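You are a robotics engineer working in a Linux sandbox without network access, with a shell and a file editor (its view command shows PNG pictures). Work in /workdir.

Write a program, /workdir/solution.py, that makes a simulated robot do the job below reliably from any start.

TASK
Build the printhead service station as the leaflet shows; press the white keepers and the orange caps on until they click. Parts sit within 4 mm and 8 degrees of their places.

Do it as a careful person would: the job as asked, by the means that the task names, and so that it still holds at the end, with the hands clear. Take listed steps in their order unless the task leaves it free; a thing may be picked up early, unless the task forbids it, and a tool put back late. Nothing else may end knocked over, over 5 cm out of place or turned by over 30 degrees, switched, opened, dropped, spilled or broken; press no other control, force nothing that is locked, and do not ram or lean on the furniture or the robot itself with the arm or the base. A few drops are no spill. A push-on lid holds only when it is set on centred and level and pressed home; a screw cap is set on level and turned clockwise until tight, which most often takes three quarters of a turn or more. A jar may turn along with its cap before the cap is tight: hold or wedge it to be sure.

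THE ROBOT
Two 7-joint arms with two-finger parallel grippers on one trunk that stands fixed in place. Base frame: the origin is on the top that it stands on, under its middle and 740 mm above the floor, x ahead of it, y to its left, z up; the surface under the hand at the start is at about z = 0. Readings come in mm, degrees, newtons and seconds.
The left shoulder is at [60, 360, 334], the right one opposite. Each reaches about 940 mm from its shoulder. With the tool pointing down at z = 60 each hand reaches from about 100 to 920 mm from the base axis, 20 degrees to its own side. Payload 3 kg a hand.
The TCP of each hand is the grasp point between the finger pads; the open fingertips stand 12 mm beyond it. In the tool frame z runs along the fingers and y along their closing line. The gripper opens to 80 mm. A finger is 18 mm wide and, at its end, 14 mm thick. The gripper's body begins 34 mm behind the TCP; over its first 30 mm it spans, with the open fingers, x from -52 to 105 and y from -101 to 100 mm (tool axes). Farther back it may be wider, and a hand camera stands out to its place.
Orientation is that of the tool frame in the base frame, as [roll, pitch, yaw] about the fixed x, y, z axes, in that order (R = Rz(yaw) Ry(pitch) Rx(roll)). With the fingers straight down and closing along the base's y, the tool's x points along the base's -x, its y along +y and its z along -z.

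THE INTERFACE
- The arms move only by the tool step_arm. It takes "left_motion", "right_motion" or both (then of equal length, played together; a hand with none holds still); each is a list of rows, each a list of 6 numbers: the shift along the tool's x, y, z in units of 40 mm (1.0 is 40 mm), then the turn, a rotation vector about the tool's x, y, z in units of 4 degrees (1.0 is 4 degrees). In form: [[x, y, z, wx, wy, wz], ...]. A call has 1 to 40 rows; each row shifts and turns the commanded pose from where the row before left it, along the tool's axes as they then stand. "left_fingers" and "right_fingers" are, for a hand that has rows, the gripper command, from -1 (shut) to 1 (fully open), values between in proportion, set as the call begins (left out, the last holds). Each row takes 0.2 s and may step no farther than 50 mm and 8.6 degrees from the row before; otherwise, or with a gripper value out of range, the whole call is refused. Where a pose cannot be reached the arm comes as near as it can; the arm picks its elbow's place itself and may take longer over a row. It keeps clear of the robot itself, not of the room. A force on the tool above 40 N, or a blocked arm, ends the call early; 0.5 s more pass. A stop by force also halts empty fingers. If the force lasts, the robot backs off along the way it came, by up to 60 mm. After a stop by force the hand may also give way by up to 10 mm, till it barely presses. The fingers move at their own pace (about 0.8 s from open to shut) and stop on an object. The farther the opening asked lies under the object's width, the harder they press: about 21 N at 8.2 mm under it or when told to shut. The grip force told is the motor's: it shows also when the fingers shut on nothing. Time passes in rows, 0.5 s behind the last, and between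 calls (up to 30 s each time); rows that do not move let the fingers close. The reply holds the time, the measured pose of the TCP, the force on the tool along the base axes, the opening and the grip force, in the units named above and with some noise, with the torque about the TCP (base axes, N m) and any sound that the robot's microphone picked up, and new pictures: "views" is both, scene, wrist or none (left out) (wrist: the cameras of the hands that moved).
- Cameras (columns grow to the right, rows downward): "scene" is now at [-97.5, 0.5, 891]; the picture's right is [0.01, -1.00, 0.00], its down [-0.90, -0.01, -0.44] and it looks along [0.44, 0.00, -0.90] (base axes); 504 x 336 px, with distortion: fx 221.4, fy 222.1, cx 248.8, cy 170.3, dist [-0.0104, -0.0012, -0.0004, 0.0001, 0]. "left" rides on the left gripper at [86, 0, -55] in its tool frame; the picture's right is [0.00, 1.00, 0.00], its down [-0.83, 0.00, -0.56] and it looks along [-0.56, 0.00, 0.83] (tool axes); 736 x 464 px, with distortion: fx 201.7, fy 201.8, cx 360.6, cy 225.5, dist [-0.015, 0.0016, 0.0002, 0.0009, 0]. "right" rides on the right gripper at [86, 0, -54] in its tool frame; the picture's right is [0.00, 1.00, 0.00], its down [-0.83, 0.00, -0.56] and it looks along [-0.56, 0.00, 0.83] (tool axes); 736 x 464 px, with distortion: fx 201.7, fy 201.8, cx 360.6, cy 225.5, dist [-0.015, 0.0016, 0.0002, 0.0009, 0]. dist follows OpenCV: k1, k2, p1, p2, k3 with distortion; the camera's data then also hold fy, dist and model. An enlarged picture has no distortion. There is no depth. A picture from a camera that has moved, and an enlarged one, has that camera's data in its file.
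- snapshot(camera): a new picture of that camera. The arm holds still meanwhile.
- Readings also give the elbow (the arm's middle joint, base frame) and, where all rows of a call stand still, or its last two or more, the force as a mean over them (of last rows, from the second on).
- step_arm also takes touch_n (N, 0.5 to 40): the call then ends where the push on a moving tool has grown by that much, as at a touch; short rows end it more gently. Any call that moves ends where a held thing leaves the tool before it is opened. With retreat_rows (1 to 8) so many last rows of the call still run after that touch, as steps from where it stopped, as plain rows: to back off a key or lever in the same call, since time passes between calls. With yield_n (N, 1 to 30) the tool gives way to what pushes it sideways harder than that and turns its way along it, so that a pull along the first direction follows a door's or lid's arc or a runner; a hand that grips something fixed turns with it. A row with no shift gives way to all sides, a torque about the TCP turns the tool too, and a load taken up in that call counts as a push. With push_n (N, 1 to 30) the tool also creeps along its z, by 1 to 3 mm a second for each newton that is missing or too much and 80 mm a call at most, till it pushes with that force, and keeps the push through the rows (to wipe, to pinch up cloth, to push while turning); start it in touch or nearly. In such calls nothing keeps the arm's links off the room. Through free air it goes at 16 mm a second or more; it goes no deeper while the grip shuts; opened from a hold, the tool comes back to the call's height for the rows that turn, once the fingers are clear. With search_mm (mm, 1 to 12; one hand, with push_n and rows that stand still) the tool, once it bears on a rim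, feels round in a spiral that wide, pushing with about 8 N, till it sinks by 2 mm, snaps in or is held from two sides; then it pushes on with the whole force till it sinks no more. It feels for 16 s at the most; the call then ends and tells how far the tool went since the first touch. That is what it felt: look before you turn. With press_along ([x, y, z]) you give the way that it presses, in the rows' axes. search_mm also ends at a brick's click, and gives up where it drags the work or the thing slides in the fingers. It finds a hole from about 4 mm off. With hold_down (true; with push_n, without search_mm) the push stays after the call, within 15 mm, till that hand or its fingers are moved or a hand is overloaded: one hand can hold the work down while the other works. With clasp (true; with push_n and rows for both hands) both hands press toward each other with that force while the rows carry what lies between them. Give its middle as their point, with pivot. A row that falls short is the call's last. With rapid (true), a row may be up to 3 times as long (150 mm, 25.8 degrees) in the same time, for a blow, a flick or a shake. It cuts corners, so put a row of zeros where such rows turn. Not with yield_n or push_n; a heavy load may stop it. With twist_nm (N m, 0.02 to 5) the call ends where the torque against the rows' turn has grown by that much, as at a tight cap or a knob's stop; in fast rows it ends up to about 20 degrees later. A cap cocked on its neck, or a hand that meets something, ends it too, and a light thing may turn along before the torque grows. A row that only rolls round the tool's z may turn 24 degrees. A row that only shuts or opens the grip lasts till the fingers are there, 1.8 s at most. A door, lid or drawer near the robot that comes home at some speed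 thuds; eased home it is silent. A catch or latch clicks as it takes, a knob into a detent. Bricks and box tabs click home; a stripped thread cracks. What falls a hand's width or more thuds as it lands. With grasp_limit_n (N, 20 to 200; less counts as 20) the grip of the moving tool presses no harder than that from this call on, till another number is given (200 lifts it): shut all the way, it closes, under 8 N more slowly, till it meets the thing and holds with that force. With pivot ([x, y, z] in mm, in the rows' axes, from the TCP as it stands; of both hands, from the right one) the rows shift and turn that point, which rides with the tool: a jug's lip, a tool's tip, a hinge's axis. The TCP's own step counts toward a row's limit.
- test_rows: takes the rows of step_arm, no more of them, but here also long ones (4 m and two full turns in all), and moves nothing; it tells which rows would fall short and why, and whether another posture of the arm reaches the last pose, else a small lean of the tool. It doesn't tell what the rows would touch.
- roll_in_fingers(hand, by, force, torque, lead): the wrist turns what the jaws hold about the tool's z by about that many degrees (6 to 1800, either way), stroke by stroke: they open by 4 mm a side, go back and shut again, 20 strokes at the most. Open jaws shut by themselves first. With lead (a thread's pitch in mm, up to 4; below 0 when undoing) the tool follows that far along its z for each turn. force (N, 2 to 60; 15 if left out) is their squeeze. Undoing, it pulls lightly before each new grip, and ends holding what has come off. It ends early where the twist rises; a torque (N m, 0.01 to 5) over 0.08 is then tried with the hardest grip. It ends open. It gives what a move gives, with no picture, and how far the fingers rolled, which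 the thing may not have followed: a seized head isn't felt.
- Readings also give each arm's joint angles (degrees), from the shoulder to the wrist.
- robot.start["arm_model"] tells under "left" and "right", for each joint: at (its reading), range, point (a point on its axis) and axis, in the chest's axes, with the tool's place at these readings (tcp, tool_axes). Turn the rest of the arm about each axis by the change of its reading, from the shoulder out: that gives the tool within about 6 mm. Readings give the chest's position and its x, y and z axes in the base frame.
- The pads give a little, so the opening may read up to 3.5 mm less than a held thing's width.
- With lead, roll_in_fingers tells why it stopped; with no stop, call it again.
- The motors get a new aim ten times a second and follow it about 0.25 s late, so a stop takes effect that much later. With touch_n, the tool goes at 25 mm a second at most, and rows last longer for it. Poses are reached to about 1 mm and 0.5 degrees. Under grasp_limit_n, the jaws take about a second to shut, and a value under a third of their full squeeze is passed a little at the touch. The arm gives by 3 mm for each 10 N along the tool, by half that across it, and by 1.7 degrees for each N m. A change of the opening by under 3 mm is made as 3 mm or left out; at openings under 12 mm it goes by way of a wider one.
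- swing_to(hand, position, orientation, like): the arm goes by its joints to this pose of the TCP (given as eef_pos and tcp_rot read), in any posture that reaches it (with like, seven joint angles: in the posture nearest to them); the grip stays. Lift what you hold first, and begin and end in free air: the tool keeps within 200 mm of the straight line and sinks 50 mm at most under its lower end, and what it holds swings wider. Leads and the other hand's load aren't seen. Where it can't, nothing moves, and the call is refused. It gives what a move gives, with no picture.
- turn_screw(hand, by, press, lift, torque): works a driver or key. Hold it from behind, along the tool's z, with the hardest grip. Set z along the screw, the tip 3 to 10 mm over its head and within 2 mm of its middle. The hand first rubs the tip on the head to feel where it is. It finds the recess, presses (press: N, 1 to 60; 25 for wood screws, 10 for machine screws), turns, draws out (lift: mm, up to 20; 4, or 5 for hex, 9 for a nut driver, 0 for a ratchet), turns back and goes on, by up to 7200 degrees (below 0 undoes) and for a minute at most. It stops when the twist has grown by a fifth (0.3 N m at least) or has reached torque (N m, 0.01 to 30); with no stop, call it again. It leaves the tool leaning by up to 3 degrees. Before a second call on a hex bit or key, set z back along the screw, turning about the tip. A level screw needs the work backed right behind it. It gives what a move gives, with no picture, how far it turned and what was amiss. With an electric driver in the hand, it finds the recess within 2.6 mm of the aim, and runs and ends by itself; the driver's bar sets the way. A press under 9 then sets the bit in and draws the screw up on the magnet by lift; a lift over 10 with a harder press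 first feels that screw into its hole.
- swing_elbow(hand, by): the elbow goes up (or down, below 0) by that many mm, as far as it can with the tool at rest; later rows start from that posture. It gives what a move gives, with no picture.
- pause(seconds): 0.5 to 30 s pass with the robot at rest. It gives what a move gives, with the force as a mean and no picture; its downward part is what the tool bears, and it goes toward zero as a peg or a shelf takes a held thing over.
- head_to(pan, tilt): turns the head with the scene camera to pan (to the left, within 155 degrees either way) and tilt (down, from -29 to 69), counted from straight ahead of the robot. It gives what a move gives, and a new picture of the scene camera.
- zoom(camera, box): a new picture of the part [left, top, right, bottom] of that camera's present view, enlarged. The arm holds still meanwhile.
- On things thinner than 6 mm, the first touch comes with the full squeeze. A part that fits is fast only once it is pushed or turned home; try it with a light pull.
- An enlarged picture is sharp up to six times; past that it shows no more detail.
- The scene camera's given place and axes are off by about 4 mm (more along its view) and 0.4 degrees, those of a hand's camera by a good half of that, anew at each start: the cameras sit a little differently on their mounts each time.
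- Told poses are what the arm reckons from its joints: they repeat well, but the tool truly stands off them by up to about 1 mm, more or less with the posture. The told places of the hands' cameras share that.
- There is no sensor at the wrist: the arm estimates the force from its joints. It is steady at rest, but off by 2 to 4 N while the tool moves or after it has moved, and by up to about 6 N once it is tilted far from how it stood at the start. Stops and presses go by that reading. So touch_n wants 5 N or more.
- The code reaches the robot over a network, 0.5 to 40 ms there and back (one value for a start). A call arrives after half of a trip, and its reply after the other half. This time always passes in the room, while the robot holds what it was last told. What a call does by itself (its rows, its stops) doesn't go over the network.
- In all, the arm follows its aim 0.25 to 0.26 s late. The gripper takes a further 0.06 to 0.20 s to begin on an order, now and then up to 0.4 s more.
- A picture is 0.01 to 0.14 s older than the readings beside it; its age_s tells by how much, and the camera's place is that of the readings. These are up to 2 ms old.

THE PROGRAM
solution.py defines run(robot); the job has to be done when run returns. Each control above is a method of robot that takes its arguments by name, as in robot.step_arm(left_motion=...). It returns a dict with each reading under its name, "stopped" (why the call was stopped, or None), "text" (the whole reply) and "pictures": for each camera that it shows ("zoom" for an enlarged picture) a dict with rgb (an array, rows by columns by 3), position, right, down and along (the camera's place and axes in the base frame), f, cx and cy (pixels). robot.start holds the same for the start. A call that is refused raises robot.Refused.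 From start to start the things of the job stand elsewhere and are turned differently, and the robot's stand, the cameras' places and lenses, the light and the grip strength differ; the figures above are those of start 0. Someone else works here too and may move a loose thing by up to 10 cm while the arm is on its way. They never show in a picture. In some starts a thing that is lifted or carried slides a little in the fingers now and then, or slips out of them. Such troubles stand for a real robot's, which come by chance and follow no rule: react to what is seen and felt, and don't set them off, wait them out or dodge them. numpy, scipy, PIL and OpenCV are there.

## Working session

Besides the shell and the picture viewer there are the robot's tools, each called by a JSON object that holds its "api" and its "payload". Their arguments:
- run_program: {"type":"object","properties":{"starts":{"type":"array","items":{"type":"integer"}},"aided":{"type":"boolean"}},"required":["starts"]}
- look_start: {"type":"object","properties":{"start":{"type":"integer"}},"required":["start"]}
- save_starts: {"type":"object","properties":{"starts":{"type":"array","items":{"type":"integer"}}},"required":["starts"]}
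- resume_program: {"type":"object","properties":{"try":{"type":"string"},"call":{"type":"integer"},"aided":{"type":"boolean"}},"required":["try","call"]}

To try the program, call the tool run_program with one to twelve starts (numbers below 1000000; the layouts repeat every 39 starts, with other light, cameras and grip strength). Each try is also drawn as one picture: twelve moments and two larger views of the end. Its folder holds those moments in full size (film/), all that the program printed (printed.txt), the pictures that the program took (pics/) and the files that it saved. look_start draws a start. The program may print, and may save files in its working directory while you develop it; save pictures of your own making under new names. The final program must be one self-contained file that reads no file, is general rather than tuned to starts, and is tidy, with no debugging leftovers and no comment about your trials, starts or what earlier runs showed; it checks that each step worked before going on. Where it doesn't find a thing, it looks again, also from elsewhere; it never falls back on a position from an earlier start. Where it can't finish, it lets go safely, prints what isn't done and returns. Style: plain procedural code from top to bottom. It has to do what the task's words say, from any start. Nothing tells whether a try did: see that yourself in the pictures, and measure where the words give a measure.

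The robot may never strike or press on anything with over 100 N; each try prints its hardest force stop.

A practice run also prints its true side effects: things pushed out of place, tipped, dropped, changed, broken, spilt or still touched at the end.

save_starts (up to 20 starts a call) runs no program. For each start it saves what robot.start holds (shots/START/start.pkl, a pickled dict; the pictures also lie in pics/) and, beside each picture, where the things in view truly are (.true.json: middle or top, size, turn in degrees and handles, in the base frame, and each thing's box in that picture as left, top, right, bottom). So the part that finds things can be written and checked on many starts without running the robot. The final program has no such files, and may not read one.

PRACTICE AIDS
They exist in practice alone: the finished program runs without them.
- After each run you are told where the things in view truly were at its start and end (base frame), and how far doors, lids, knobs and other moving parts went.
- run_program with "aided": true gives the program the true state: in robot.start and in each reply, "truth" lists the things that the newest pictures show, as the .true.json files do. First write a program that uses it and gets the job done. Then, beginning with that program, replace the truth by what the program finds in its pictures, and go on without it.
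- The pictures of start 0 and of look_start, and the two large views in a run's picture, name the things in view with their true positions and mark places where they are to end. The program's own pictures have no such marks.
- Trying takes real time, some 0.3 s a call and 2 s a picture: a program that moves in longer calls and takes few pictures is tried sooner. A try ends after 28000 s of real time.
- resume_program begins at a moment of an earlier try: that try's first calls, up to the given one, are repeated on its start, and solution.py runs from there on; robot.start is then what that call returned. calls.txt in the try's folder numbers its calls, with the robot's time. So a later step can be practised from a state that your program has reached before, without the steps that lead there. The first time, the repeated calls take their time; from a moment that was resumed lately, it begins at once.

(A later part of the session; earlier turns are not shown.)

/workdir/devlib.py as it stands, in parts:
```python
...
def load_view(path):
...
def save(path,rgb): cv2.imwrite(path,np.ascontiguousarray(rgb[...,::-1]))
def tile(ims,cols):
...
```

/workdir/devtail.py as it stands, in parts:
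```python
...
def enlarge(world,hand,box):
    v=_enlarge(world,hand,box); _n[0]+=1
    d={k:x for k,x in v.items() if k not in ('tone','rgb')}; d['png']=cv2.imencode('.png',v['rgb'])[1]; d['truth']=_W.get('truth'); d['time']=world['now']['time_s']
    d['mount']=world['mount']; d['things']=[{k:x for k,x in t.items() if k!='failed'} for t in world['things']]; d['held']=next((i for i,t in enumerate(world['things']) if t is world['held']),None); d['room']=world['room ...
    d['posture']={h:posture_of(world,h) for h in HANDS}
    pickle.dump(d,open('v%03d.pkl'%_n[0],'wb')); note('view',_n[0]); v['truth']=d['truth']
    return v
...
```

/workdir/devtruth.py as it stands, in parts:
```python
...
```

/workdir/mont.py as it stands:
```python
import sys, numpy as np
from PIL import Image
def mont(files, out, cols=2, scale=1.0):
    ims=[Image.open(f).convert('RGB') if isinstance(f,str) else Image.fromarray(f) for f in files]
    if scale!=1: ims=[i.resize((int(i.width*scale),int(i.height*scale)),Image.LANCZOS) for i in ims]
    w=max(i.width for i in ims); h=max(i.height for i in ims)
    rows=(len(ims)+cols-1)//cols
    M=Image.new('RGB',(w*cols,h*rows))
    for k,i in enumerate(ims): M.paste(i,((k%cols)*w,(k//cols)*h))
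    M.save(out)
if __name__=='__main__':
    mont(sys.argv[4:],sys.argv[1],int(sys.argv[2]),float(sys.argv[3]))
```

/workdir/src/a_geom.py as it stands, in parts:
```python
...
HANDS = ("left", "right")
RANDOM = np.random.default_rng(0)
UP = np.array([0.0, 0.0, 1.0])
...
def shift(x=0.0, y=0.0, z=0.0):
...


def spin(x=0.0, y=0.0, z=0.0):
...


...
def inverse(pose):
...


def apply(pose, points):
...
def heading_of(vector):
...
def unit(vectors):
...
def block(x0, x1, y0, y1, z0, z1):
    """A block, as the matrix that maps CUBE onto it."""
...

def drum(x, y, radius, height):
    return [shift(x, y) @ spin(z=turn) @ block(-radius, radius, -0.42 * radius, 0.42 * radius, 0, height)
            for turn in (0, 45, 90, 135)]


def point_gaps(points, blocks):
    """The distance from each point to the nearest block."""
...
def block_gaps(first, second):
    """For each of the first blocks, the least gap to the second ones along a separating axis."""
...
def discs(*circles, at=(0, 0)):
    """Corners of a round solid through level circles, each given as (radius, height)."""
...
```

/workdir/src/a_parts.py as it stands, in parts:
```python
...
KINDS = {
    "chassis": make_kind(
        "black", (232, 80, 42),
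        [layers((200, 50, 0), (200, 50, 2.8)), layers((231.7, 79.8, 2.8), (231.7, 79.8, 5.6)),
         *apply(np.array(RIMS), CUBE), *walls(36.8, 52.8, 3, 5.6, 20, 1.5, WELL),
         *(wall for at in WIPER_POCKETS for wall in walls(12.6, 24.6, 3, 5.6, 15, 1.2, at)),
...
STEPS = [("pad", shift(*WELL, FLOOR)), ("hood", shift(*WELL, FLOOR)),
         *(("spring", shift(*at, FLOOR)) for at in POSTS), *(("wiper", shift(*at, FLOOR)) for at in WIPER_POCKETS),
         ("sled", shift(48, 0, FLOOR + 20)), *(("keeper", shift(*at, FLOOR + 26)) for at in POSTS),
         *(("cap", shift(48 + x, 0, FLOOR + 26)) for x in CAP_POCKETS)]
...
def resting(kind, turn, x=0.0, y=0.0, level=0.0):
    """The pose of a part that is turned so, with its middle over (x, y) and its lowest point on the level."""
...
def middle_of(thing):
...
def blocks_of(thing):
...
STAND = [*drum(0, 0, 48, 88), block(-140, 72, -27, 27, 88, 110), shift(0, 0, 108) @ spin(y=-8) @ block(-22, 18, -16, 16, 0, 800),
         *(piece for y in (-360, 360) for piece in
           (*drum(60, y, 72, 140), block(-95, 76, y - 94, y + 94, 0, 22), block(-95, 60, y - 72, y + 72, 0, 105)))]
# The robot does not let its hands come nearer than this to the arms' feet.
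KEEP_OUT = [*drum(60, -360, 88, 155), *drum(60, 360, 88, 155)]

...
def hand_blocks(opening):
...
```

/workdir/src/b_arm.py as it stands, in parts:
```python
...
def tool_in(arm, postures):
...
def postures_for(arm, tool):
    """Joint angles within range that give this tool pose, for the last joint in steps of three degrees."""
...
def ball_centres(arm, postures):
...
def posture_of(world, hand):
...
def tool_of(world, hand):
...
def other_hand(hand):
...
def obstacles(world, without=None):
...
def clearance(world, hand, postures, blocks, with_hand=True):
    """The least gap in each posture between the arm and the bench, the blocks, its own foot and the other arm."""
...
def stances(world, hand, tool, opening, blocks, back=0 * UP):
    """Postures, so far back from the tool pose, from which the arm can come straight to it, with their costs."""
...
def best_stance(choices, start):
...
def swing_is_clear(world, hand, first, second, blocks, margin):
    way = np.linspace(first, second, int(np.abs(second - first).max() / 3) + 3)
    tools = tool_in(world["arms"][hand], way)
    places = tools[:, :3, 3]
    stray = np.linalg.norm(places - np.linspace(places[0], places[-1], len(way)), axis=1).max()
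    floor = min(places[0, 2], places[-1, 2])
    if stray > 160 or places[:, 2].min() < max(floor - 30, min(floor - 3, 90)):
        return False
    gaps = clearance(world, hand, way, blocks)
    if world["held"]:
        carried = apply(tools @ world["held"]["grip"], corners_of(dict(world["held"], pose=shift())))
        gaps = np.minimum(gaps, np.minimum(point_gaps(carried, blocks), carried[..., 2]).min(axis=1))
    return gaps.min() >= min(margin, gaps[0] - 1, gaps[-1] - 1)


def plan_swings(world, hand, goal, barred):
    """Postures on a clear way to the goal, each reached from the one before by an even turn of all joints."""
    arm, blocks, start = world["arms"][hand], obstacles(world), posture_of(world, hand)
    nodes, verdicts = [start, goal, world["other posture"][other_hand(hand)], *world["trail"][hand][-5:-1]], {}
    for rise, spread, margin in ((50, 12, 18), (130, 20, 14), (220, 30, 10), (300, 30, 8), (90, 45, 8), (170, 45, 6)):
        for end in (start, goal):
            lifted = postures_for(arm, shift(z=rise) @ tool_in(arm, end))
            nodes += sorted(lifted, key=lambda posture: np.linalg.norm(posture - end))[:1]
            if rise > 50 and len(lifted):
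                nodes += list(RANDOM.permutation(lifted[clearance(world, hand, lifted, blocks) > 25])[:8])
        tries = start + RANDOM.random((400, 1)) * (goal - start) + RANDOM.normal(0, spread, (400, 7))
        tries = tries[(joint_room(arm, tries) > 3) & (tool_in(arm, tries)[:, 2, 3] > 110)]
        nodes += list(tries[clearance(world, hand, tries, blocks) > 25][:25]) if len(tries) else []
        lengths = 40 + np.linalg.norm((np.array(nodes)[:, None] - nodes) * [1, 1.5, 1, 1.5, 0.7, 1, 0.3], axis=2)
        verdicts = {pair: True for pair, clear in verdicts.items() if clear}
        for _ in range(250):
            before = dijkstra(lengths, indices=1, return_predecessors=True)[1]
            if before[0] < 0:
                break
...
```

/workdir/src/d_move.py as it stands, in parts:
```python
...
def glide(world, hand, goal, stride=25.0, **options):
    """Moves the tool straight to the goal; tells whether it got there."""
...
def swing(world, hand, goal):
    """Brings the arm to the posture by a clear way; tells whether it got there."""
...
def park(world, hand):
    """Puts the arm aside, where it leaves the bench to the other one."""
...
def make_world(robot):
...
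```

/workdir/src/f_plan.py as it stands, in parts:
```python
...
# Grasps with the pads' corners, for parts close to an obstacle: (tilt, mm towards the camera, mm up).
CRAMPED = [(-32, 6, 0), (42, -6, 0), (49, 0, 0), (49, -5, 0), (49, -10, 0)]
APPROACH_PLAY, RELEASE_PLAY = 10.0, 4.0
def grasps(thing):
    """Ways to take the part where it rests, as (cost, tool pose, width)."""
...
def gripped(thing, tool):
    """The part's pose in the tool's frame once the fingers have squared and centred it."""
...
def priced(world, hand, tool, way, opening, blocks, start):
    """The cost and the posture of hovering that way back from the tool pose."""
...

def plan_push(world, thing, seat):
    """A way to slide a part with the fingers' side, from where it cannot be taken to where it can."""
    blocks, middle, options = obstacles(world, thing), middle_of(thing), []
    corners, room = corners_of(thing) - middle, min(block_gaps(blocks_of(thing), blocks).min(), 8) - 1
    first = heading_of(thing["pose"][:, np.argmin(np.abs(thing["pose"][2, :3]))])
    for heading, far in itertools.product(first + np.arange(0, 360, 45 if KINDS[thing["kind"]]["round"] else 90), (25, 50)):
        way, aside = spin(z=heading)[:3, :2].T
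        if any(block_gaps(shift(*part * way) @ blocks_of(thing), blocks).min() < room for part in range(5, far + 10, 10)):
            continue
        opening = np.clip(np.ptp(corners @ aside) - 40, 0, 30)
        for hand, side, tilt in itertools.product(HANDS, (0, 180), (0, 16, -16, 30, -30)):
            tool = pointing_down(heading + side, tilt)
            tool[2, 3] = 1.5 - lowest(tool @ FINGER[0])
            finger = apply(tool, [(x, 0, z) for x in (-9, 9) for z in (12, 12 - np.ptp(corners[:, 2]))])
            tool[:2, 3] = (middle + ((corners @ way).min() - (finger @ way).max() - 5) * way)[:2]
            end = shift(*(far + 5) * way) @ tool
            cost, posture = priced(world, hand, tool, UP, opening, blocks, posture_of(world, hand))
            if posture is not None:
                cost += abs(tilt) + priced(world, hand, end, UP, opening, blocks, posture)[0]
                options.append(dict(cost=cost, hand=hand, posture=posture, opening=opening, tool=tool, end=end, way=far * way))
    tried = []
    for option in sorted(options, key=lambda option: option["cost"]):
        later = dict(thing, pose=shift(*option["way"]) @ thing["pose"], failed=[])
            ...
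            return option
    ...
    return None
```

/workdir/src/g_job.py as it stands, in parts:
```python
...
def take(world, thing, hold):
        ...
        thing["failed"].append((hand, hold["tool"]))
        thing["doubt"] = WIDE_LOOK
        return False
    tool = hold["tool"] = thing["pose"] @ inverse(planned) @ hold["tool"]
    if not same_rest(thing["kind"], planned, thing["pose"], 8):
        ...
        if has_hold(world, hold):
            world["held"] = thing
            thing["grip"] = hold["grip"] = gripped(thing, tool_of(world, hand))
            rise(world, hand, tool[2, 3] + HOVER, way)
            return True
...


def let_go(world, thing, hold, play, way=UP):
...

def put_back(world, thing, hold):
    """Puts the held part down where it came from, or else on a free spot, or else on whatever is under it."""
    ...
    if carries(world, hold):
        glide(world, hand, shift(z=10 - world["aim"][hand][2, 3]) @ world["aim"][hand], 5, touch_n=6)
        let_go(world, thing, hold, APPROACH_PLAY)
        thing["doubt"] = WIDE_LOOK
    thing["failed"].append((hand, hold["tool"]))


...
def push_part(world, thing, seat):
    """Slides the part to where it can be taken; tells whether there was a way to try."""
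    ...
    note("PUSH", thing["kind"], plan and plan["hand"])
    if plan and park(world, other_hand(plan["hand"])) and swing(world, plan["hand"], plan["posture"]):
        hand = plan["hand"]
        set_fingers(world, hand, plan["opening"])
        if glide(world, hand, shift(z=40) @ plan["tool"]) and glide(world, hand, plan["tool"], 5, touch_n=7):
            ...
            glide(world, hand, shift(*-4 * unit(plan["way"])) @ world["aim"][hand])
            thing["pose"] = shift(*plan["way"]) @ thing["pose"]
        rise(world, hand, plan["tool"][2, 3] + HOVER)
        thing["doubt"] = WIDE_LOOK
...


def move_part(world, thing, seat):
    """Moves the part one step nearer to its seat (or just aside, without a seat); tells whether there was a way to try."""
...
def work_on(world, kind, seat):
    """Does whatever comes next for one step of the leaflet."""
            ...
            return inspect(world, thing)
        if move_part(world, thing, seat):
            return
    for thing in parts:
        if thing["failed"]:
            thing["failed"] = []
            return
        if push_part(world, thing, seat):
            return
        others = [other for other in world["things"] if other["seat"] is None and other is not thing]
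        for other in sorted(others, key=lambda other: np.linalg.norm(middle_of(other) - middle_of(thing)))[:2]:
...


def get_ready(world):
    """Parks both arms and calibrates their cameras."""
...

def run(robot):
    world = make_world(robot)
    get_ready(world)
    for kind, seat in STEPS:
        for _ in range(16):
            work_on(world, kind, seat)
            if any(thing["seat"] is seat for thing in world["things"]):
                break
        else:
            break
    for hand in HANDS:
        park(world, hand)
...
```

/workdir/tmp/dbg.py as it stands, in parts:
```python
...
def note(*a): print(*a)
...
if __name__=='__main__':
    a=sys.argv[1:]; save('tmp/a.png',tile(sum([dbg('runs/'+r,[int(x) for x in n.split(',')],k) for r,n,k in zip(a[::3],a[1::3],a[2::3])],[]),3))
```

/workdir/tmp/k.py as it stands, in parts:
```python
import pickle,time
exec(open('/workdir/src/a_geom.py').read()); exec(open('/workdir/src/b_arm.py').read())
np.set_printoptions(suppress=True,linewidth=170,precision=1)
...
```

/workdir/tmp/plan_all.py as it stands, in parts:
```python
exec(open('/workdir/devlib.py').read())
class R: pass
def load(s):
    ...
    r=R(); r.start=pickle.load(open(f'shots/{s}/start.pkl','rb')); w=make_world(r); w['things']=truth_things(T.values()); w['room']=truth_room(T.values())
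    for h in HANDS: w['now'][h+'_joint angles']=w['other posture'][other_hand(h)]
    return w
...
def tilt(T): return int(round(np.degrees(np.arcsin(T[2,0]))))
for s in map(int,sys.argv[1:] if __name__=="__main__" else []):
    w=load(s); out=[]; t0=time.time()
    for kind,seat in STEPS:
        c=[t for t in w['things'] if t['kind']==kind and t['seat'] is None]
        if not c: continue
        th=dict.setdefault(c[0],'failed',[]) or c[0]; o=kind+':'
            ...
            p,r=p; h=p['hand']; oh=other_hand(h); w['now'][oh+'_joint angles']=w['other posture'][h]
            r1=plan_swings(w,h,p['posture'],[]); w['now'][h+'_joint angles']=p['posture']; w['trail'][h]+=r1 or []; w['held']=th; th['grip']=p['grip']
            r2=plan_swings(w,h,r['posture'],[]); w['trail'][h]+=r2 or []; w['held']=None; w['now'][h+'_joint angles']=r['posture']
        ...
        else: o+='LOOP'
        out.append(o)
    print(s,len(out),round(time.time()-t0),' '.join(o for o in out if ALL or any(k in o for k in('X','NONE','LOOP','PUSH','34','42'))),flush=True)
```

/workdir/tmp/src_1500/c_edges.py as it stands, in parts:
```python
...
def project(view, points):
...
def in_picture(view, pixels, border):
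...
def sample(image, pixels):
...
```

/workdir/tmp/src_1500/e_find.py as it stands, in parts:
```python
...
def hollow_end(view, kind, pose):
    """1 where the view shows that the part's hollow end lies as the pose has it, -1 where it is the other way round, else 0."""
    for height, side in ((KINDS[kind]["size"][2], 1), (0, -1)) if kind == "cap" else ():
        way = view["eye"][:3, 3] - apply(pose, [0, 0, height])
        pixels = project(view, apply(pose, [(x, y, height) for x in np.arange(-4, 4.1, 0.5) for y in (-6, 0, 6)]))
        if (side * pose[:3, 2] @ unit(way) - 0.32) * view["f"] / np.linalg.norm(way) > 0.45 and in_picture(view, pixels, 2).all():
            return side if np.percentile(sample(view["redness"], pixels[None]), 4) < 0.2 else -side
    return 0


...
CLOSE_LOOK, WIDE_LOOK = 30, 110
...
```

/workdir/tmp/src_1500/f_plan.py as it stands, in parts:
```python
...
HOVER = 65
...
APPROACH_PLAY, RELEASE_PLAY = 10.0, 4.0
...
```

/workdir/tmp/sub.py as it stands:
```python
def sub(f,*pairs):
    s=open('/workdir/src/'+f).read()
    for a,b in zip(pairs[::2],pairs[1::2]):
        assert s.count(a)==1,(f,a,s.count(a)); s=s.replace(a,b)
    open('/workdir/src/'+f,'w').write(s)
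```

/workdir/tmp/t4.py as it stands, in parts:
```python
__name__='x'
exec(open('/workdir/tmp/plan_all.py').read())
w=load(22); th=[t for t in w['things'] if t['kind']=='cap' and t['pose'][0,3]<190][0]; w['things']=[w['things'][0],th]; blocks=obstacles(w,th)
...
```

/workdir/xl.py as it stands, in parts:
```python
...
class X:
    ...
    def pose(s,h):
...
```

```bash
cd /workdir; python3 - <<'E'
exec(open('tmp/sub.py').read())
sub('a_geom.py','''def drum(x, y, radius, height):
    return [shift(x, y) @ spin(z=turn) @ block(-radius, radius, -0.42 * radius, 0.42 * radius, 0, height)
            for turn in (0, 45, 90, 135)]''','''def drum(x, y, radius, height, sides=8):
    half = radius * np.tan(np.pi / sides)
    return [shift(x, y) @ spin(z=turn) @ block(-radius, radius, -half, half, 0, height) for turn in np.arange(0, 180, 360 / sides)]''')
sub('a_parts.py','drum(60, -360, 88, 155), *drum(60, 360, 88, 155)','drum(60, -360, 94, 155, 16), *drum(60, 360, 94, 155, 16)')
sub('f_plan.py','(49, 0, 0), (49, -5, 0), (49, -10, 0)]','(52, 0, 3), (52, -6, 3), (52, -9, 3), (52, -12, 3)]')
E
python3 tmp/t3.py | grep -v "^    "; ALL=1 python3 tmp/plan_all.py 22 | tr ' ' '\n' | tail -16 | tr '\n' ' '
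```

```text
92.4 [ 167.43 -386.84   18.48] d 111.0 [ 5.4 21.4 25.6  1.7 14.5 27.4 27.4 28.7 62.5 -1.8 -4.8 -2.6] 0.9 [(1, np.float64(42.0)), (2, np.float64(-32.0))]
(inf, None)
128.4 [ 170.92 -388.04   18.48] d 114.0 [ 8.9 24.8 29.3  5.4 17.8 31.1 31.1 32.4 66.2  1.9 -1.1  1.1] 0.9 [(1, np.float64(42.0)), (2, np.float64(-32.0))]
(inf, None)
146.4 [ 172.67 -388.64   18.48] d 116.0 [10.7 26.5 31.1  7.2 19.5 32.9 32.9 33.2 68.1  3.7  0.7  2.9] 0.9 [(1, np.float64(42.0)), (2, np.float64(-32.0))]
(np.float64(67.70198982471221), array([-21.13,   9.55,   3.58, 156.23,   0.8 ,  66.23,   1.  ]))
164.4 [ 174.41 -389.24   18.48] d 118.0 [12.4 28.1 33.   9.1 21.2 34.8 34.8 32.3 69.9  5.6  2.6  4.8] 0.9 [(1, np.float64(42.0)), (2, np.float64(-32.0))]
(np.float64(42.98042383440266), array([-21.07,   9.73,   3.51, 155.9 ,   0.79,  66.37,   1.  ]))
42/-32 c18 12][l 0/0 c27 21] cap:[r 52/42 c14 12][r -32/42 c17 22][l 0/0 c26 11] 
```

```bash
cd /workdir; cat > tmp/endt.py <<'E'
import pickle,glob,sys,numpy as np
for run in sys.argv[1:]:
    fs=sorted(glob.glob(f'runs/{run}/v*.pkl')); L={}
    for f in fs:
        for t in pickle.load(open(f,'rb'))['truth'] or []:
            if t['tilt']>20 and 'cap' not in t['name'].split()[-1] and t['name']!='leaflet' or t['tilt']>120: L.setdefault((t['name'].split()[-1],tuple(np.round(np.array(t['centre'])/4).astype(int)*4),round(t['tilt']/5)*5),[]).append(int(f[-7:-4]))
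    print(run,'; '.join('%s %s t%d v%d-%d'%(k[0],[int(x) for x in k[1]],k[2],v[0],v[-1]) for k,v in L.items()))
E
python3 tmp/endt.py 020_start17 020_start19 020_start2 020_start22 020_start20 020_start4 019_start8 019_start12 019_start15 019_start11
```

```text
020_start17 pad [320, 176, 24] t30 v14-17; hood [392, 168, 24] t90 v27-29; hood [420, 96, 24] t90 v30-34; spring [236, 252, 8] t90 v40-46; spring [200, 288, 8] t90 v47-49; spring [400, 40, 8] t90 v50-50; wiper [252, 152, 16] t90 v57-60
020_start19 keeper [236, 108, 44] t25 v52-55
020_start2 
020_start22 spring [252, 224, 8] t90 v25-32; keeper [288, -424, 8] t90 v56-63
020_start20 
020_start4 
019_start8 
019_start12 spring [492, -112, 8] t90 v55-84
019_start15 pad [288, 100, 24] t25 v14-24; pad [292, 100, 88] t20 v25-25; pad [292, 100, 24] t25 v26-27; pad [292, 100, 84] t20 v28-28; spring [308, -72, 12] t90 v40-95; spring [300, -72, 12] t90 v96-99
019_start11 
```

```bash
cd /workdir; cat > tmp/crop.py <<'E'
exec(open('/workdir/devlib.py').read())
# crop.py run name half n... : crops round the true place of things so named
run,name,half=sys.argv[1],sys.argv[2],float(sys.argv[3]); out=[]
for n in sys.argv[4:]:
    v=load_view(f'runs/{run}/v{int(n):03d}.pkl')
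    for t in v['truth']:
        if name in t['name'] and (t['tilt']>45 or len(sys.argv)>20):
            c=project(v,np.array(t['centre'],float)); r=half*v['f']/apply(inverse(v['eye']),np.array(t['centre'],float))[2]
            if in_picture(v,c,0):
                M=np.array([[110/r,0,110-c[0]*110/r],[0,110/r,110-c[1]*110/r]]); im=cv2.warpAffine(v['rgb'],M,(220,220),flags=cv2.INTER_CUBIC); cv2.putText(im,'%s y%d'%(n,t['yaw']),(3,14),0,0.45,(255,0,0),1); out.append(im)
save('tmp/a.png',tile(out,5))
E
python3 tmp/crop.py 020_start22 keeper 16 56 57 58 59 60 61 62 63; sed -n 437,470p runs/020_start22/log.txt | grep "seen\|view\|grip" | cut -c1-170
```

```text
    view 61
    view 62
      seen keeper [ 286.9  -423.14    7.  ] [ 1. -0.  0.] 1.58 0.73 | [(1.57, 0.73), (1.27, 0.62), (1.04, 0.39), (0.83, 0.35)]
    view 63
      seen keeper [ 286.84 -422.84    7.  ] [ 1. -0. -0.] 1.59 0.79 | [(1.59, 0.79), (1.47, 0.81), (0.92, 0.33), (0.86, 0.42)]
    view 64
```

View /workdir/tmp/a.png

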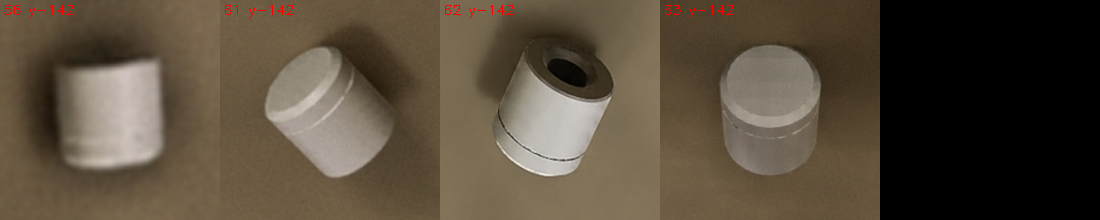

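```bash
cd /workdir; python3 - <<'E'
exec(open('tmp/sub.py').read())
sub('e_find.py','''    for height, side in ((KINDS[kind]["size"][2], 1), (0, -1)) if kind == "cap" else ():
        way = view["eye"][:3, 3] - apply(pose, [0, 0, height])
        pixels = project(view, apply(pose, [(x, y, height) for x in np.arange(-4, 4.1, 0.5) for y in (-6, 0, 6)]))
        if (side * pose[:3, 2] @ unit(way) - 0.32) * view["f"] / np.linalg.norm(way) > 0.45 and in_picture(view, pixels, 2).all():
            return side if np.percentile(sample(view["redness"], pixels[None]), 4) < 0.2 else -side
    return 0
''','''    for height, side in ((KINDS[kind]["size"][2], 1), (0, -1)) if kind in ("cap", "keeper") else ():
        way = view["eye"][:3, 3] - apply(pose, [0, 0, height])
        spots = ([(x, y, height) for x in np.arange(-4, 4.1, 0.5) for y in (-6, 0, 6)] if kind == "cap"
                 else discs((0.7, height), (2, height), (5.3, height)))
        pixels = project(view, apply(pose, spots))
        if (side * pose[:3, 2] @ unit(way) - 0.32) * view["f"] / np.linalg.norm(way) > 0.45 and in_picture(view, pixels, 2).all():
            if kind == "cap":
                return side if np.percentile(sample(view["redness"], pixels[None]), 4) < 0.2 else -side
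            middle, inner, rim = sample(view["brightness"], pixels.reshape(3, -1, 2))
            note("hollow", side, np.percentile([middle, inner], 25) - np.median(rim))
            return -side if np.percentile([middle, inner], 25) < np.median(rim) - 0.25 else side
    return 0
''')
sub('f_plan.py','''                cost += abs(tilt) + priced(''','''                cost += abs(tilt) - 0.5 * min(point_gaps(middle + far * way, blocks), 150) + priced(''')
sub('g_job.py','''    if plan and park(world, other_hand(plan["hand"])) and swing(world, plan["hand"], plan["posture"]):
        hand = plan["hand"]
        set_fingers''','''    if not plan:
        return False
    hand = plan["hand"]
    thing["failed"].append((hand, plan["tool"]))
    if park(world, other_hand(hand)) and swing(world, hand, plan["posture"]):
        set_fingers''',
'''            thing["pose"] = shift(*plan["way"]) @ thing["pose"]
''','''            thing.update(pose=shift(*plan["way"]) @ thing["pose"], failed=[])
''','''        thing["doubt"] = WIDE_LOOK
    return bool(plan)
''','''        thing["doubt"] = WIDE_LOOK
    return True
''',
'''        if move_part(world, thing, seat):
            return
    for thing in parts:
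        if thing["failed"]:
            thing["failed"] = []
            return
        if push_part(world, thing, seat):
            return
''','''        if len(thing["failed"]) in (3, 6) and push_part(world, thing, seat) or move_part(world, thing, seat):
            return
    for thing in parts:
        if push_part(world, thing, seat):
            return
        if thing["failed"]:
            thing["failed"] = []
            return
''','range(16)','range(24)')
E
python3 tmp/dbg.py 020_start22 61,62 keeper 020_start22 63 keeper 020_start22 56 keeper | cut -c1-200 | uniq | head -50
```

```text
hollow -1 -0.008031726
hollow 1 -1.0254846
hollow 1 -0.018867671
hollow -1 -1.1507816
hollow 1 0.03475395
hollow 1 0.054445684
hollow -1 0.0064179897
hollow -1 0.04075271
  seen keeper [ 286.89 -423.14    7.  ] [ 1. -0. -0.] 1.45 0.73 | [(1.04, 0.38), (0.97, 0.62), (0.52, 0.35)]
  1s truth [('post keeper', None, {'centre': [287.0, -423.0, 7.0], 'yaw': -142.0, 'tilt': 90, 'foot_top_z': [-2.0, 16.0]}), ('post keeper', None, {'centre': [272.0, -166.0, 39.0], 'yaw': 131.0, 'tilt'
hollow 1 -0.056785226
hollow 1 -0.034782797
hollow -1 -0.034703612
hollow -1 -0.04383734
  seen keeper [ 286.84 -422.84    7.  ] [ 1.  0. -0.] 1.47 0.79 | [(1.17, 0.81), (0.93, 0.33), (0.56, 0.42)]
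  1s truth [('post keeper', None, {'centre': [287.0, -423.0, 7.0], 'yaw': -142.0, 'tilt': 90, 'foot_top_z': [-2.0, 16.0]}), ('post keeper', None, {'centre': [272.0, -166.0, 39.0], 'yaw': 131.0, 'tilt'
hollow 1 0.11470276
hollow -1 0.10108411
  seen keeper [ 286.83 -422.47    7.  ] [ 1.  0. -0.] 1.51 0.77 | [(1.43, 0.68), (1.28, 0.54), (0.87, 0.6)]
  0s truth [('post keeper', None, {'centre': [287.0, -423.0, 7.0], 'yaw': -142.0, 'tilt': 90, 'foot_top_z': [-2.0, 16.0]}), ('post keeper', None, {'centre': [460.0, -371.0, 7.0], 'yaw': -4.0, 'tilt': 
```

```bash
cd /workdir; python3 - <<'E'
exec(open('tmp/sub.py').read())
sub('e_find.py','''            note("hollow", side, np.percentile([middle, inner], 25) - np.median(rim))
''','','np.median(rim) - 0.25','np.median(rim) - 0.3')
sub('b_arm.py','world["held"]["grip"]','world["held"]["hold"]["grip"]')
sub('g_job.py','''            world["held"] = thing
            thing["grip"] = hold["grip"] = gripped(thing, tool_of(world, hand))
''','''            world["held"], thing["hold"], hold["grip"] = thing, hold, gripped(thing, tool_of(world, hand))
''',
'''def put_back(world, thing, hold):''','''def leave_here(world, thing, hold):
    """Lowers the held part onto whatever is under it and lets go."""
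    aim = world["aim"][hold["hand"]]
    glide(world, hold["hand"], shift(z=10 - aim[2, 3]) @ aim, 3, touch_n=6)
    let_go(world, thing, hold, APPROACH_PLAY)
    thing["doubt"] = WIDE_LOOK


def put_back(world, thing, hold):''',
'''        glide(world, hand, shift(z=10 - world["aim"][hand][2, 3]) @ world["aim"][hand], 5, touch_n=6)
        let_go(world, thing, hold, APPROACH_PLAY)
        thing["doubt"] = WIDE_LOOK
''','''        leave_here(world, thing, hold)
''',
'''def run(robot):
    world = make_world(robot)
    get_ready(world)
    for kind, seat in STEPS:
        for _ in range(24):
            work_on(world, kind, seat)
            if any(thing["seat"] is seat for thing in world["things"]):
                break
        else:
            break
''','''def follow_leaflet(world):
    """Takes the steps in their order, and stops at one that cannot be done."""
    for kind, seat in STEPS:
        for _ in range(24):
            work_on(world, kind, seat)
            if any(thing["seat"] is seat for thing in world["things"]):
                break
        else:
            return


def run(robot):
    world = make_world(robot)
    try:
        get_ready(world)
        follow_leaflet(world)
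    except robot.Refused as refusal:
        print("The robot refused a call:", refusal)
    if world["held"]:
        leave_here(world, world["held"], world["held"]["hold"])
''')
s=open('tmp/plan_all.py').read(); s=s.replace("th['grip']=p['grip']","th['hold']=p").replace("'34','42'","'52'"); open('tmp/plan_all.py','w').write(s)
s=open('devtail.py').read(); s=s.replace("if k!='failed'}","if k not in('failed','hold')}"); open('devtail.py','w').write(s)
E
(python3 tmp/plan_all.py 0 2 4 6 8 10 12 14 16 18 20 22 24 > tmp/p0.txt 2>&1 & python3 tmp/plan_all.py 1 3 5 7 9 11 13 15 17 19 21 23 25 > tmp/p1.txt 2>&1; wait); cat tmp/p0.txt tmp/p1.txt
```

```text
Still running in the background as job /tmp/bash_jobs.1000/01c6029cc59a (pid 6974).
```

```bash
cd /workdir; sleep 120; cat tmp/p0.txt tmp/p1.txt
```

```text
0 13 78 cap:[l -8/-8 c19 XX][l -32/42 c30 12][r 0/0 c29 11]
2 13 62 
4 13 62 
6 13 56 sled:PUSH(r 0 [-25.   1.])[r 0/0 c15 11]
8 13 56 
10 13 73 
12 13 84 
14 13 69 
16 13 52 
18 13 56 
20 13 72 
22 13 77 pad:[r -8/-8 c52 21] cap:[r 52/42 c14 12][r -32/42 c17 22][l 0/0 c26 11]
24 13 39 sled:NONE[ 458. -288.]
1 13 67 
3 13 81 sled:PUSH(l -16 [12. 22.])[l 0/0 c19 11]
5 11 39 
7 13 82 
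9 13 83 cap:[l -16/-16 c16 22][l -32/42 c19 X3][l 0/0 c26 21]
11 13 61 
13 13 51 
15 13 46 
17 13 54 
19 13 62 cap:[l -32/42 c34 X4][l 8/8 c28 21]
```

```bash
cd /workdir; cat > tmp/t3.py <<'E'
__name__='x'
exec(open('/workdir/tmp/plan_all.py').read())
w=load(24); th=[t for t in w['things'] if t['kind']=='sled'][0]; w['stances']={}
print([(t['kind'],middle_of(t).round()) for t in w['things'] if np.linalg.norm(middle_of(t)-middle_of(th))<170], th['pose'][:2,0], w['room'][:,:3,3].round())
import inspect as I
src=open('src/f_plan.py').read(); src=src[src.index('def plan_push'):].replace("            continue\n","            print('blocked',heading,far); continue\n").replace("    tried = []","    print([(round(o['cost']),o['hand'][0],tilt(o['tool']),o['way'][:2].round().tolist()) if np.isfinite(o['cost']) else 'inf' for o in options])\n    tried = []")
exec(src); w['things']=[t for t in w['things'] if t['kind'] in('chassis','sled','cap','keeper')]
print(plan_push(w,th,STEPS[6][1]) is not None)
E
python3 tmp/t3.py; cat tmp/p1.txt | tail -3; grep -A12 PUSH runs/018_start24/log.txt | cut -c1-150 | head -14
```

```text
[('sled', array([ 458., -288.,    6.])), ('keeper', array([ 400., -241.,    7.])), ('cap', array([ 326., -271.,    7.])), ('cap', array([ 386., -382.,    7.]))] [-0.03 -1.  ] [[ 633. -125.  118.]
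 [ 762. -125.  750.]
 [ 601.  295.   26.]
 [ 601.  685.   47.]]
blocked -2.0 50
blocked 178.0 25
blocked 178.0 50
15 13 46 
17 13 54 
19 13 62 cap:[l -32/42 c34 X4][l 8/8 c28 21]
    PUSH sled left
  724  356.6 swing r  [429.8, -520.4, 330.6] F [0.8, 0.2, -0.1] w 16.1 [-18 -25  -5 144  -3  61  -1]
  728  359.8 swing l  [480.0, 13.6, 169.6] F [-0.4, 0.5, -0.3] w 16.5 [ 22  27  13 106  13  75  21]
  731  361.8 swing l  [489.3, -288.0, 79.0] F [1.0, 1.6, -1.7] w 16.5 [56 62  1 59 -1 60 55]
  733  363.9 step_ l {'left_fingers': -0.25} [489.0, -289.0, 78.8] F [0.8, 0.9, -1.7] w 30.4 
  735  364.9 step_ l  [488.8, -289.2, 54.1] F [0.5, 1.4, 1.0] w 30.4 
  737  367.0 step_ l {'touch_n': 7} [488.3, -288.6, 13.8] F [0.0, 2.2, 1.7] w 30.4 
  742  368.9 step_ l {'touch_n': 12} [459.1, -288.1, 14.1] F [0.6, 2.6, -0.1] w 30.4 
  742  369.7 step_ l  [463.0, -288.3, 13.7] F [-0.7, 0.6, 0.7] w 30.4 
  744  371.2 step_ l  [463.0, -287.9, 78.6] F [-1.3, 2.5, -2.0] w 30.4 
    INSPECT sled 110
  750  374.4 swing l  [391.9, -287.6, 123.6] F [-0.2, 2.1, -0.5] w 30.4 [62 46  1 82 -1 53 63]
    view 61Traceback (most recent call last):
  File "/workdir/tmp/t3.py", line 8, in <module>
    print(plan_push(w,th,STEPS[6][1]) is not None)
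          ~~~~~~~~~^^^^^^^^^^^^^^^^^^
  File "<string>", line 21, in plan_push
TypeError: 'int' object is not callable
```

```bash
cd /workdir; sed -i 's/else 90), (25, 50)):/else 90), (15, 25, 50)):/' src/f_plan.py; cat > tmp/t3.py <<'E'
__name__='x'
exec(open('/workdir/tmp/plan_all.py').read())
def why(w,hand,q,blocks):
    arm=w['arms'][hand]; other=w['arms'][other_hand(hand)]; c=ball_centres(arm,q); r=arm['radius']; loose=(arm['link']>0)
    a=np.where(loose,point_gaps(c,blocks)-r,999); z=np.where(loose,c[:,2]-r,999)
    own=np.linalg.norm(c[:,None]-c,axis=2)-r[:,None]-r; own[arm['link']<=3]=999; own[:,arm['link']!=0]=999
    m=np.linalg.norm(c[:,None]-ball_centres(other,w['other posture'][hand]),axis=2)-r[:,None]-other['radius']-15
    return 'blk %.0f@%d z %.0f@%d own %.0f@%s mut %.0f'%(a.min(),a.argmin(),z.min(),z.argmin(),own.min(),np.array(np.unravel_index(own.argmin(),own.shape)),m.min())
_ps=plan_swings
def plan_swings(w,h,goal,barred):
    r=_ps(w,h,goal,barred)
    if r is None:
        b=obstacles(w)
        for q in (posture_of(w,h),goal): print('  X',h,q.round(),tool_in(w['arms'][h],q)[:3,3].round(),why(w,h,q,b))
        for z in (50,130,220):
            P=postures_for(w['arms'][h],shift(z=z)@tool_in(w['arms'][h],goal))
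            if len(P): q=P[np.argmin(np.linalg.norm(P-goal,axis=1))]; print('    lifted',z,q.round(),why(w,h,q,b),swing_is_clear(w,h,q,goal,b,6))
    return r
src=open('/workdir/tmp/plan_all.py').read(); src=src[src.index('for s in map'):].replace('if __name__=="__main__" else []','').replace("for kind,seat in STEPS:","for kind,seat in STEPS:\n        if kind!='cap':\n            th=[t for t in w['things'] if t['kind']==kind and t['seat'] is None][0]; th['seat']=seat; th['pose']=w['things'][0]['pose']@seat; continue")
exec(src)
E
(python3 tmp/t3.py 0 > tmp/p0.txt & python3 tmp/t3.py 9 19 >tmp/p2.txt; wait); cat tmp/p0.txt tmp/p2.txt; tail -3 tmp/p1.txt
```

```text
  X left [-20. -25.  -3. 145.  -2.  60.  -2.] [430. 520. 330.] blk 147@21 z 316@30 own 221@[11  4] mut 456
  X left [-16. -57. 114. 125.  74.  46. -17.] [   8. -191.   79.] blk 28@17 z 65@30 own 241@[11  3] mut 38
    lifted 50 [-12. -53. 108. 126.  68.  49. -14.] blk 25@17 z 115@31 own 234@[11  3] mut 16 True
    lifted 130 [ -5. -52.  95. 126.  61.  58. -11.] blk 22@17 z 195@30 own 232@[11  3] mut -10 True
    lifted 220 [ -0. -51.  83. 122.  54.  67.  -8.] blk 20@17 z 285@30 own 245@[11  3] mut 9 False
  X left [-16. -57. 114. 125.  74.  46. -17.] [   8. -191.   79.] blk 28@17 z 65@30 own 241@[11  3] mut 38
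  X left [  31.   12.   10.  149.    7.   26. -146.] [370.  80.  79.] blk 56@28 z 65@30 own 207@[11  3] mut 284
    lifted 50 [  28.    3.   13.  149.    8.   34. -146.] blk 84@28 z 115@30 own 203@[11  3] mut 283 True
    lifted 130 [  30.   -8.   10.  147.    9.   48. -146.] blk 130@28 z 195@30 own 213@[11  3] mut 294 True
    lifted 220 [  28.  -17.   12.  141.   10.   63. -146.] blk 170@28 z 285@30 own 231@[11  3] mut 314 True
0 4 90 cap:[l -8/-8 c19 XX][l -32/42 c30 12][r 0/0 c29 11]
  X left [  26.   12.    8.  147.    6.   27. -152.] [408. 120.  79.] blk 52@31 z 65@32 own 213@[11  4] mut 328
  X left [ -60.   88.   76.  165. -134.   94.  106.] [354. 120.  81.] blk 63@31 z 66@30 own 42@[15  3] mut 320
    lifted 50 [ -61.   91.   86.  167. -125.   98.  103.] blk 95@15 z 116@30 own 13@[15  3] mut 317 True
    lifted 130 [ -59.   96.  103.  166. -111.  106.  100.] blk 113@6 z 196@30 own -6@[15  3] mut 310 True
    lifted 220 [-76.  62. 129. 161. -79.  76.  97.] blk 167@6 z 286@30 own 47@[15  3] mut 306 True
9 4 66 cap:[l -8/-8 c16 21][l -32/42 c19 X4][l 0/0 c27 21]
  X left [-20. -25.  -3. 145.  -2.  60.  -2.] [430. 520. 330.] blk 147@21 z 316@30 own 221@[11  4] mut 456
  X left [-131.   94.  -65.  172.   84.   84.   79.] [ 96. 151.  81.] blk 18@23 z 66@30 own 53@[17  5] mut 296
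    lifted 50 [-130.   98.  -77.  174.   73.   89.   76.] blk 34@27 z 116@30 own 38@[17  5] mut 283 True
    lifted 130 [-133.   97.  -99.  173.   51.   89.   73.] blk 42@18 z 196@30 own 36@[27  5] mut 261 True
    lifted 220 [-141.   99. -118.  167.   34.   93.   67.] blk 43@18 z 220@9 own 12@[27  5] mut 256 True
  X left [-131.   94.  -65.  172.   84.   84.   79.] [ 96. 151.  81.] blk 18@23 z 66@30 own 53@[17  5] mut 296
  X left [ 43.  34.   6. 109. -11.  79.  -5.] [393.  23.  83.] blk 29@27 z 67@30 own 298@[13  4] mut 219
    lifted 50 [ 41.  29.   9. 109. -11.  84.  -5.] blk 58@27 z 117@30 own 298@[13  4] mut 216 True
    lifted 130 [ 46.  21.   3. 107.  -8.  93.  -8.] blk 104@27 z 197@30 own 300@[13  4] mut 222 True
    lifted 220 [ 38.  16.  12. 102. -10. 105.  -8.] blk 139@18 z 287@31 own 305@[13  4] mut 194 True
19 4 46 cap:[l -32/42 c34 XX][l 8/8 c28 21]
15 13 46 
17 13 54 
19 13 62 cap:[l -32/42 c34 X4][l 8/8 c28 21]
```

```bash
cd /workdir; python3 - <<'E'
exec(open('tmp/sub.py').read())
sub('b_arm.py','''        for end in (start, goal):
            lifted = postures_for(arm, shift(z=rise) @ tool_in(arm, end))
            nodes += sorted(lifted, key=lambda posture: np.linalg.norm(posture - end))[:1]
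            if rise > 50 and len(lifted):
                nodes += list(RANDOM.permutation(lifted[clearance(world, hand, lifted, blocks) > 25])[:8])
''','''        for end, way in itertools.product((start, goal), (UP, np.array([1, 0, 0.3]))):
            aside = postures_for(arm, shift(*rise * way) @ tool_in(arm, end))
            gaps = clearance(world, hand, aside, blocks) if len(aside) else np.zeros(0)
            nodes += sorted(aside[gaps > 4], key=lambda posture: np.linalg.norm(posture - end))[:1]
            nodes += list(RANDOM.permutation(aside[gaps > 25])[:6 * (rise > 50)])
''')
E
(python3 tmp/t3.py 0 > tmp/p0.txt & python3 tmp/t3.py 9 19 >tmp/p2.txt; wait); cat tmp/p0.txt tmp/p2.txt | grep -v lifted; tail -3 tmp/p1.txt
```

```text
  X left [-20. -25.  -3. 145.  -2.  60.  -2.] [430. 520. 330.] blk 147@21 z 316@30 own 221@[11  4] mut 456
  X left [-16. -57. 114. 125.  74.  46. -17.] [   8. -191.   79.] blk 28@17 z 65@30 own 241@[11  3] mut 38
  X left [-16. -57. 114. 125.  74.  46. -17.] [   8. -191.   79.] blk 28@17 z 65@30 own 241@[11  3] mut 38
  X left [  31.   12.   10.  149.    7.   26. -146.] [370.  80.  79.] blk 56@28 z 65@30 own 207@[11  3] mut 284
0 4 95 cap:[l -8/-8 c19 XX][l -32/42 c30 12][r 0/0 c29 11]
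  X left [  26.   12.    8.  147.    6.   27. -152.] [408. 120.  79.] blk 52@31 z 65@32 own 213@[11  4] mut 328
  X left [ -60.   88.   76.  165. -134.   94.  106.] [354. 120.  81.] blk 63@31 z 66@30 own 42@[15  3] mut 320
9 4 67 cap:[l -8/-8 c16 21][l -32/42 c19 X2][l 0/0 c27 21]
  X left [-20. -25.  -3. 145.  -2.  60.  -2.] [430. 520. 330.] blk 147@21 z 316@30 own 221@[11  4] mut 456
  X left [-131.   94.  -65.  172.   84.   84.   79.] [ 96. 151.  81.] blk 18@23 z 66@30 own 53@[17  5] mut 296
  X left [-131.   94.  -65.  172.   84.   84.   79.] [ 96. 151.  81.] blk 18@23 z 66@30 own 53@[17  5] mut 296
  X left [ 43.  34.   6. 109. -11.  79.  -5.] [393.  23.  83.] blk 29@27 z 67@30 own 298@[13  4] mut 219
19 4 49 cap:[l -32/42 c34 XX][l 8/8 c28 21]
15 13 46 
17 13 54 
19 13 62 cap:[l -32/42 c34 X4][l 8/8 c28 21]
```

```bash
cd /workdir; python3 - <<'E'
exec(open('tmp/sub.py').read())
sub('a_parts.py','''# The robot does not let its hands come nearer than this to the arms' feet.
KEEP_OUT = [*drum(60, -360, 94, 155, 16), *drum(60, 360, 94, 155, 16)]''','''# Where the arms must not go: close to their feet, and round the back of the mast.
KEEP_OUT = [*drum(60, -360, 94, 155, 16), *drum(60, 360, 94, 155, 16), shift(0, 0, 108) @ spin(y=-8) @ block(-600, 0, -10, 10, 0, 800)]''')
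E
pkill -f plan_all; (python3 tmp/t3.py 0 > tmp/p0.txt & python3 tmp/plan_all.py 2 16 >tmp/p2.txt; wait); cat tmp/p0.txt tmp/p2.txt | grep -v lifted; tail -3 tmp/p1.txt
```

```text
0 4 32 
2 13 61 
16 13 55 
15 13 46 
17 13 54 
19 13 62 cap:[l -32/42 c34 X4][l 8/8 c28 21]
```

```bash
cd /workdir; sed -i "s/        out.append(o)/        out.append(o); ALL and print(o,round(time.time()-t0),flush=True)/" tmp/plan_all.py; (ALL=1 timeout 400 python3 tmp/plan_all.py 21 > tmp/p0.txt & timeout 400 python3 tmp/plan_all.py 23 25 >tmp/p2.txt; wait); cat tmp/p0.txt tmp/p2.txt | cut -c1-300
```

```text
pad:[l 42/42 c29 11] 2
hood:[r 0/0 c20 22] 3
spring:[r 8/8 c24 11] 11
spring:[r -8/-8 c41 13] 19
wiper:[r 0/0 c21 31] 20
wiper:[r -32/-32 c53 22] 21
sled:[r 34/34 c25 22] 24
keeper:[r 8/8 c25 21] 32
keeper:[r -8/-8 c44 21] 45
cap:[r -32/42 c20 22][r 0/0 c38 21] 51
cap:[l 0/0 c18 22][l -32/42 c17 22][r 24/24 c33 11] 67
cap:[l -32/42 c15 32][r 34/34 c43 11] 76
23 13 55 wiper:NONE[528. 200.] cap:[r 52/-32 c22 12][l 0/0 c28 11]
25 13 52 
```

```bash
cd /workdir; cat > tmp/t5.py <<'E'
__name__='x'
exec(open('/workdir/tmp/plan_all.py').read())
def setup(s,n):
    w=load(s)
    for kind,seat in STEPS[:n]:
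        c=[t for t in w['things'] if t['kind']==kind and t['seat'] is None]; th=c[0]; th['seat']=seat; th['pose']=w['things'][0]['pose']@seat
    kind,seat=STEPS[n]; w['stances']={}
    return w,[t for t in w['things'] if t['kind']==kind and t['seat'] is None][0],seat
def names(w,th):
    out=['stand']*len(STAND)+['keep']*len(KEEP_OUT)+['room%d'%i for i in range(len(w['room']))]
    for t in w['things']:
        if t is not th: out+=[t['kind']]*len(blocks_of(t))
    return out
def blame(w,th,tool,opening):
    b=obstacles(w,th); N=names(w,th); P=tool@hand_blocks(opening); g=np.array([block_gaps(P,b[i:i+1]) for i in range(len(b))]); i,j=np.unravel_index(g.argmin(),g.shape)
    return '%s/%d %.1f'%(N[i],j,g.min())
E
cat > tmp/t3.py <<'E'
exec(open('/workdir/tmp/t5.py').read())
w,th,seat=setup(21,12); print('chassis',w['things'][0]['pose'][:2,3],heading_of(w['things'][0]['pose'][:,0]),'cap',middle_of(th),th['pose'][:3,2])
up=dict(th,pose=resting('cap',spin(),380,0))
for c,tool,width in grasps(up):
    if tool[0,0]>-0.1 and (tool[1,0]>=-0.1):
      grip=gripped(up,tool)
      for turn in (0,180):
        T=w['things'][0]['pose']@seat@spin(z=turn)@inverse(grip); o=[best_stance(stances(w,h,T,width+4,obstacles(w,th),HOVER*UP),posture_of(w,h))[0] for h in HANDS]
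        if np.isfinite(min(o)) or width==28: print(width,tilt(T),round(heading_of(T[:,0])),blame(w,th,T,width+4),np.round(o))
w,th,seat=setup(23,5); print(middle_of(th),heading_of(th['pose'][:,0]),[(t['kind'],middle_of(t).round()) for t in w['things'] if np.linalg.norm(middle_of(t)-middle_of(th))<170], w['room'][:,:3,3].round())
E
python3 tmp/t3.py
```

```text
chassis [147. 167.] 164.0 cap [257.   44.    6.5] [0.95 0.31 0.  ]
28.0 0 164 keep/7 -26.7 [inf inf]
28.0 0 -16 keep/7 -26.7 [inf inf]
28.0 8 164 keep/7 -26.2 [inf inf]
28.0 8 -16 keep/7 -30.7 [inf inf]
28.0 -8 164 keep/7 -30.7 [inf inf]
28.0 -8 -16 keep/7 -26.2 [inf inf]
28.0 16 164 keep/7 -21.5 [inf inf]
28.0 16 -16 keep/7 -37.0 [inf inf]
28.0 -16 164 keep/7 -37.0 [inf inf]
28.0 -16 -16 keep/7 -21.5 [inf inf]
28.0 24 164 keep/7 -16.7 [inf inf]
28.0 24 -16 keep/7 -37.0 [inf inf]
28.0 -24 164 keep/7 -37.0 [inf inf]
28.0 -24 -16 keep/7 -16.7 [inf inf]
28.0 34 164 keep/7 -10.4 [inf inf]
28.0 34 -16 keep/7 -37.0 [inf inf]
28.0 -32 164 keep/7 -37.0 [inf inf]
28.0 -32 -16 keep/7 -11.7 [inf inf]
28.0 42 164 keep/7 -4.5 [inf inf]
28.0 42 -16 keep/7 -37.0 [inf inf]
28.0 -32 164 keep/7 -37.0 [inf inf]
28.0 -32 -16 keep/7 -8.5 [inf inf]
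28.0 42 164 keep/7 -1.7 [inf inf]
28.0 42 -16 keep/7 -37.0 [inf inf]
28.0 52 164 cap/8 -4.3 [inf inf]
28.0 52 -16 keep/7 -37.0 [inf inf]
28.0 52 164 keeper/8 -6.1 [inf inf]
28.0 52 -16 keep/7 -37.0 [inf inf]
28.0 52 164 keeper/8 -7.1 [inf inf]
28.0 52 -16 keep/7 -37.0 [inf inf]
28.0 52 164 keeper/8 -7.1 [inf inf]
28.0 52 -16 keep/7 -37.0 [inf inf]
[528.  200.   15.5] 126.0 [('wiper', array([528., 200.,  15.]))] [[604. -85. 118.]
 [732. -92. 750.]
 [601. 345.  26.]
 [601. 735.  47.]]
```

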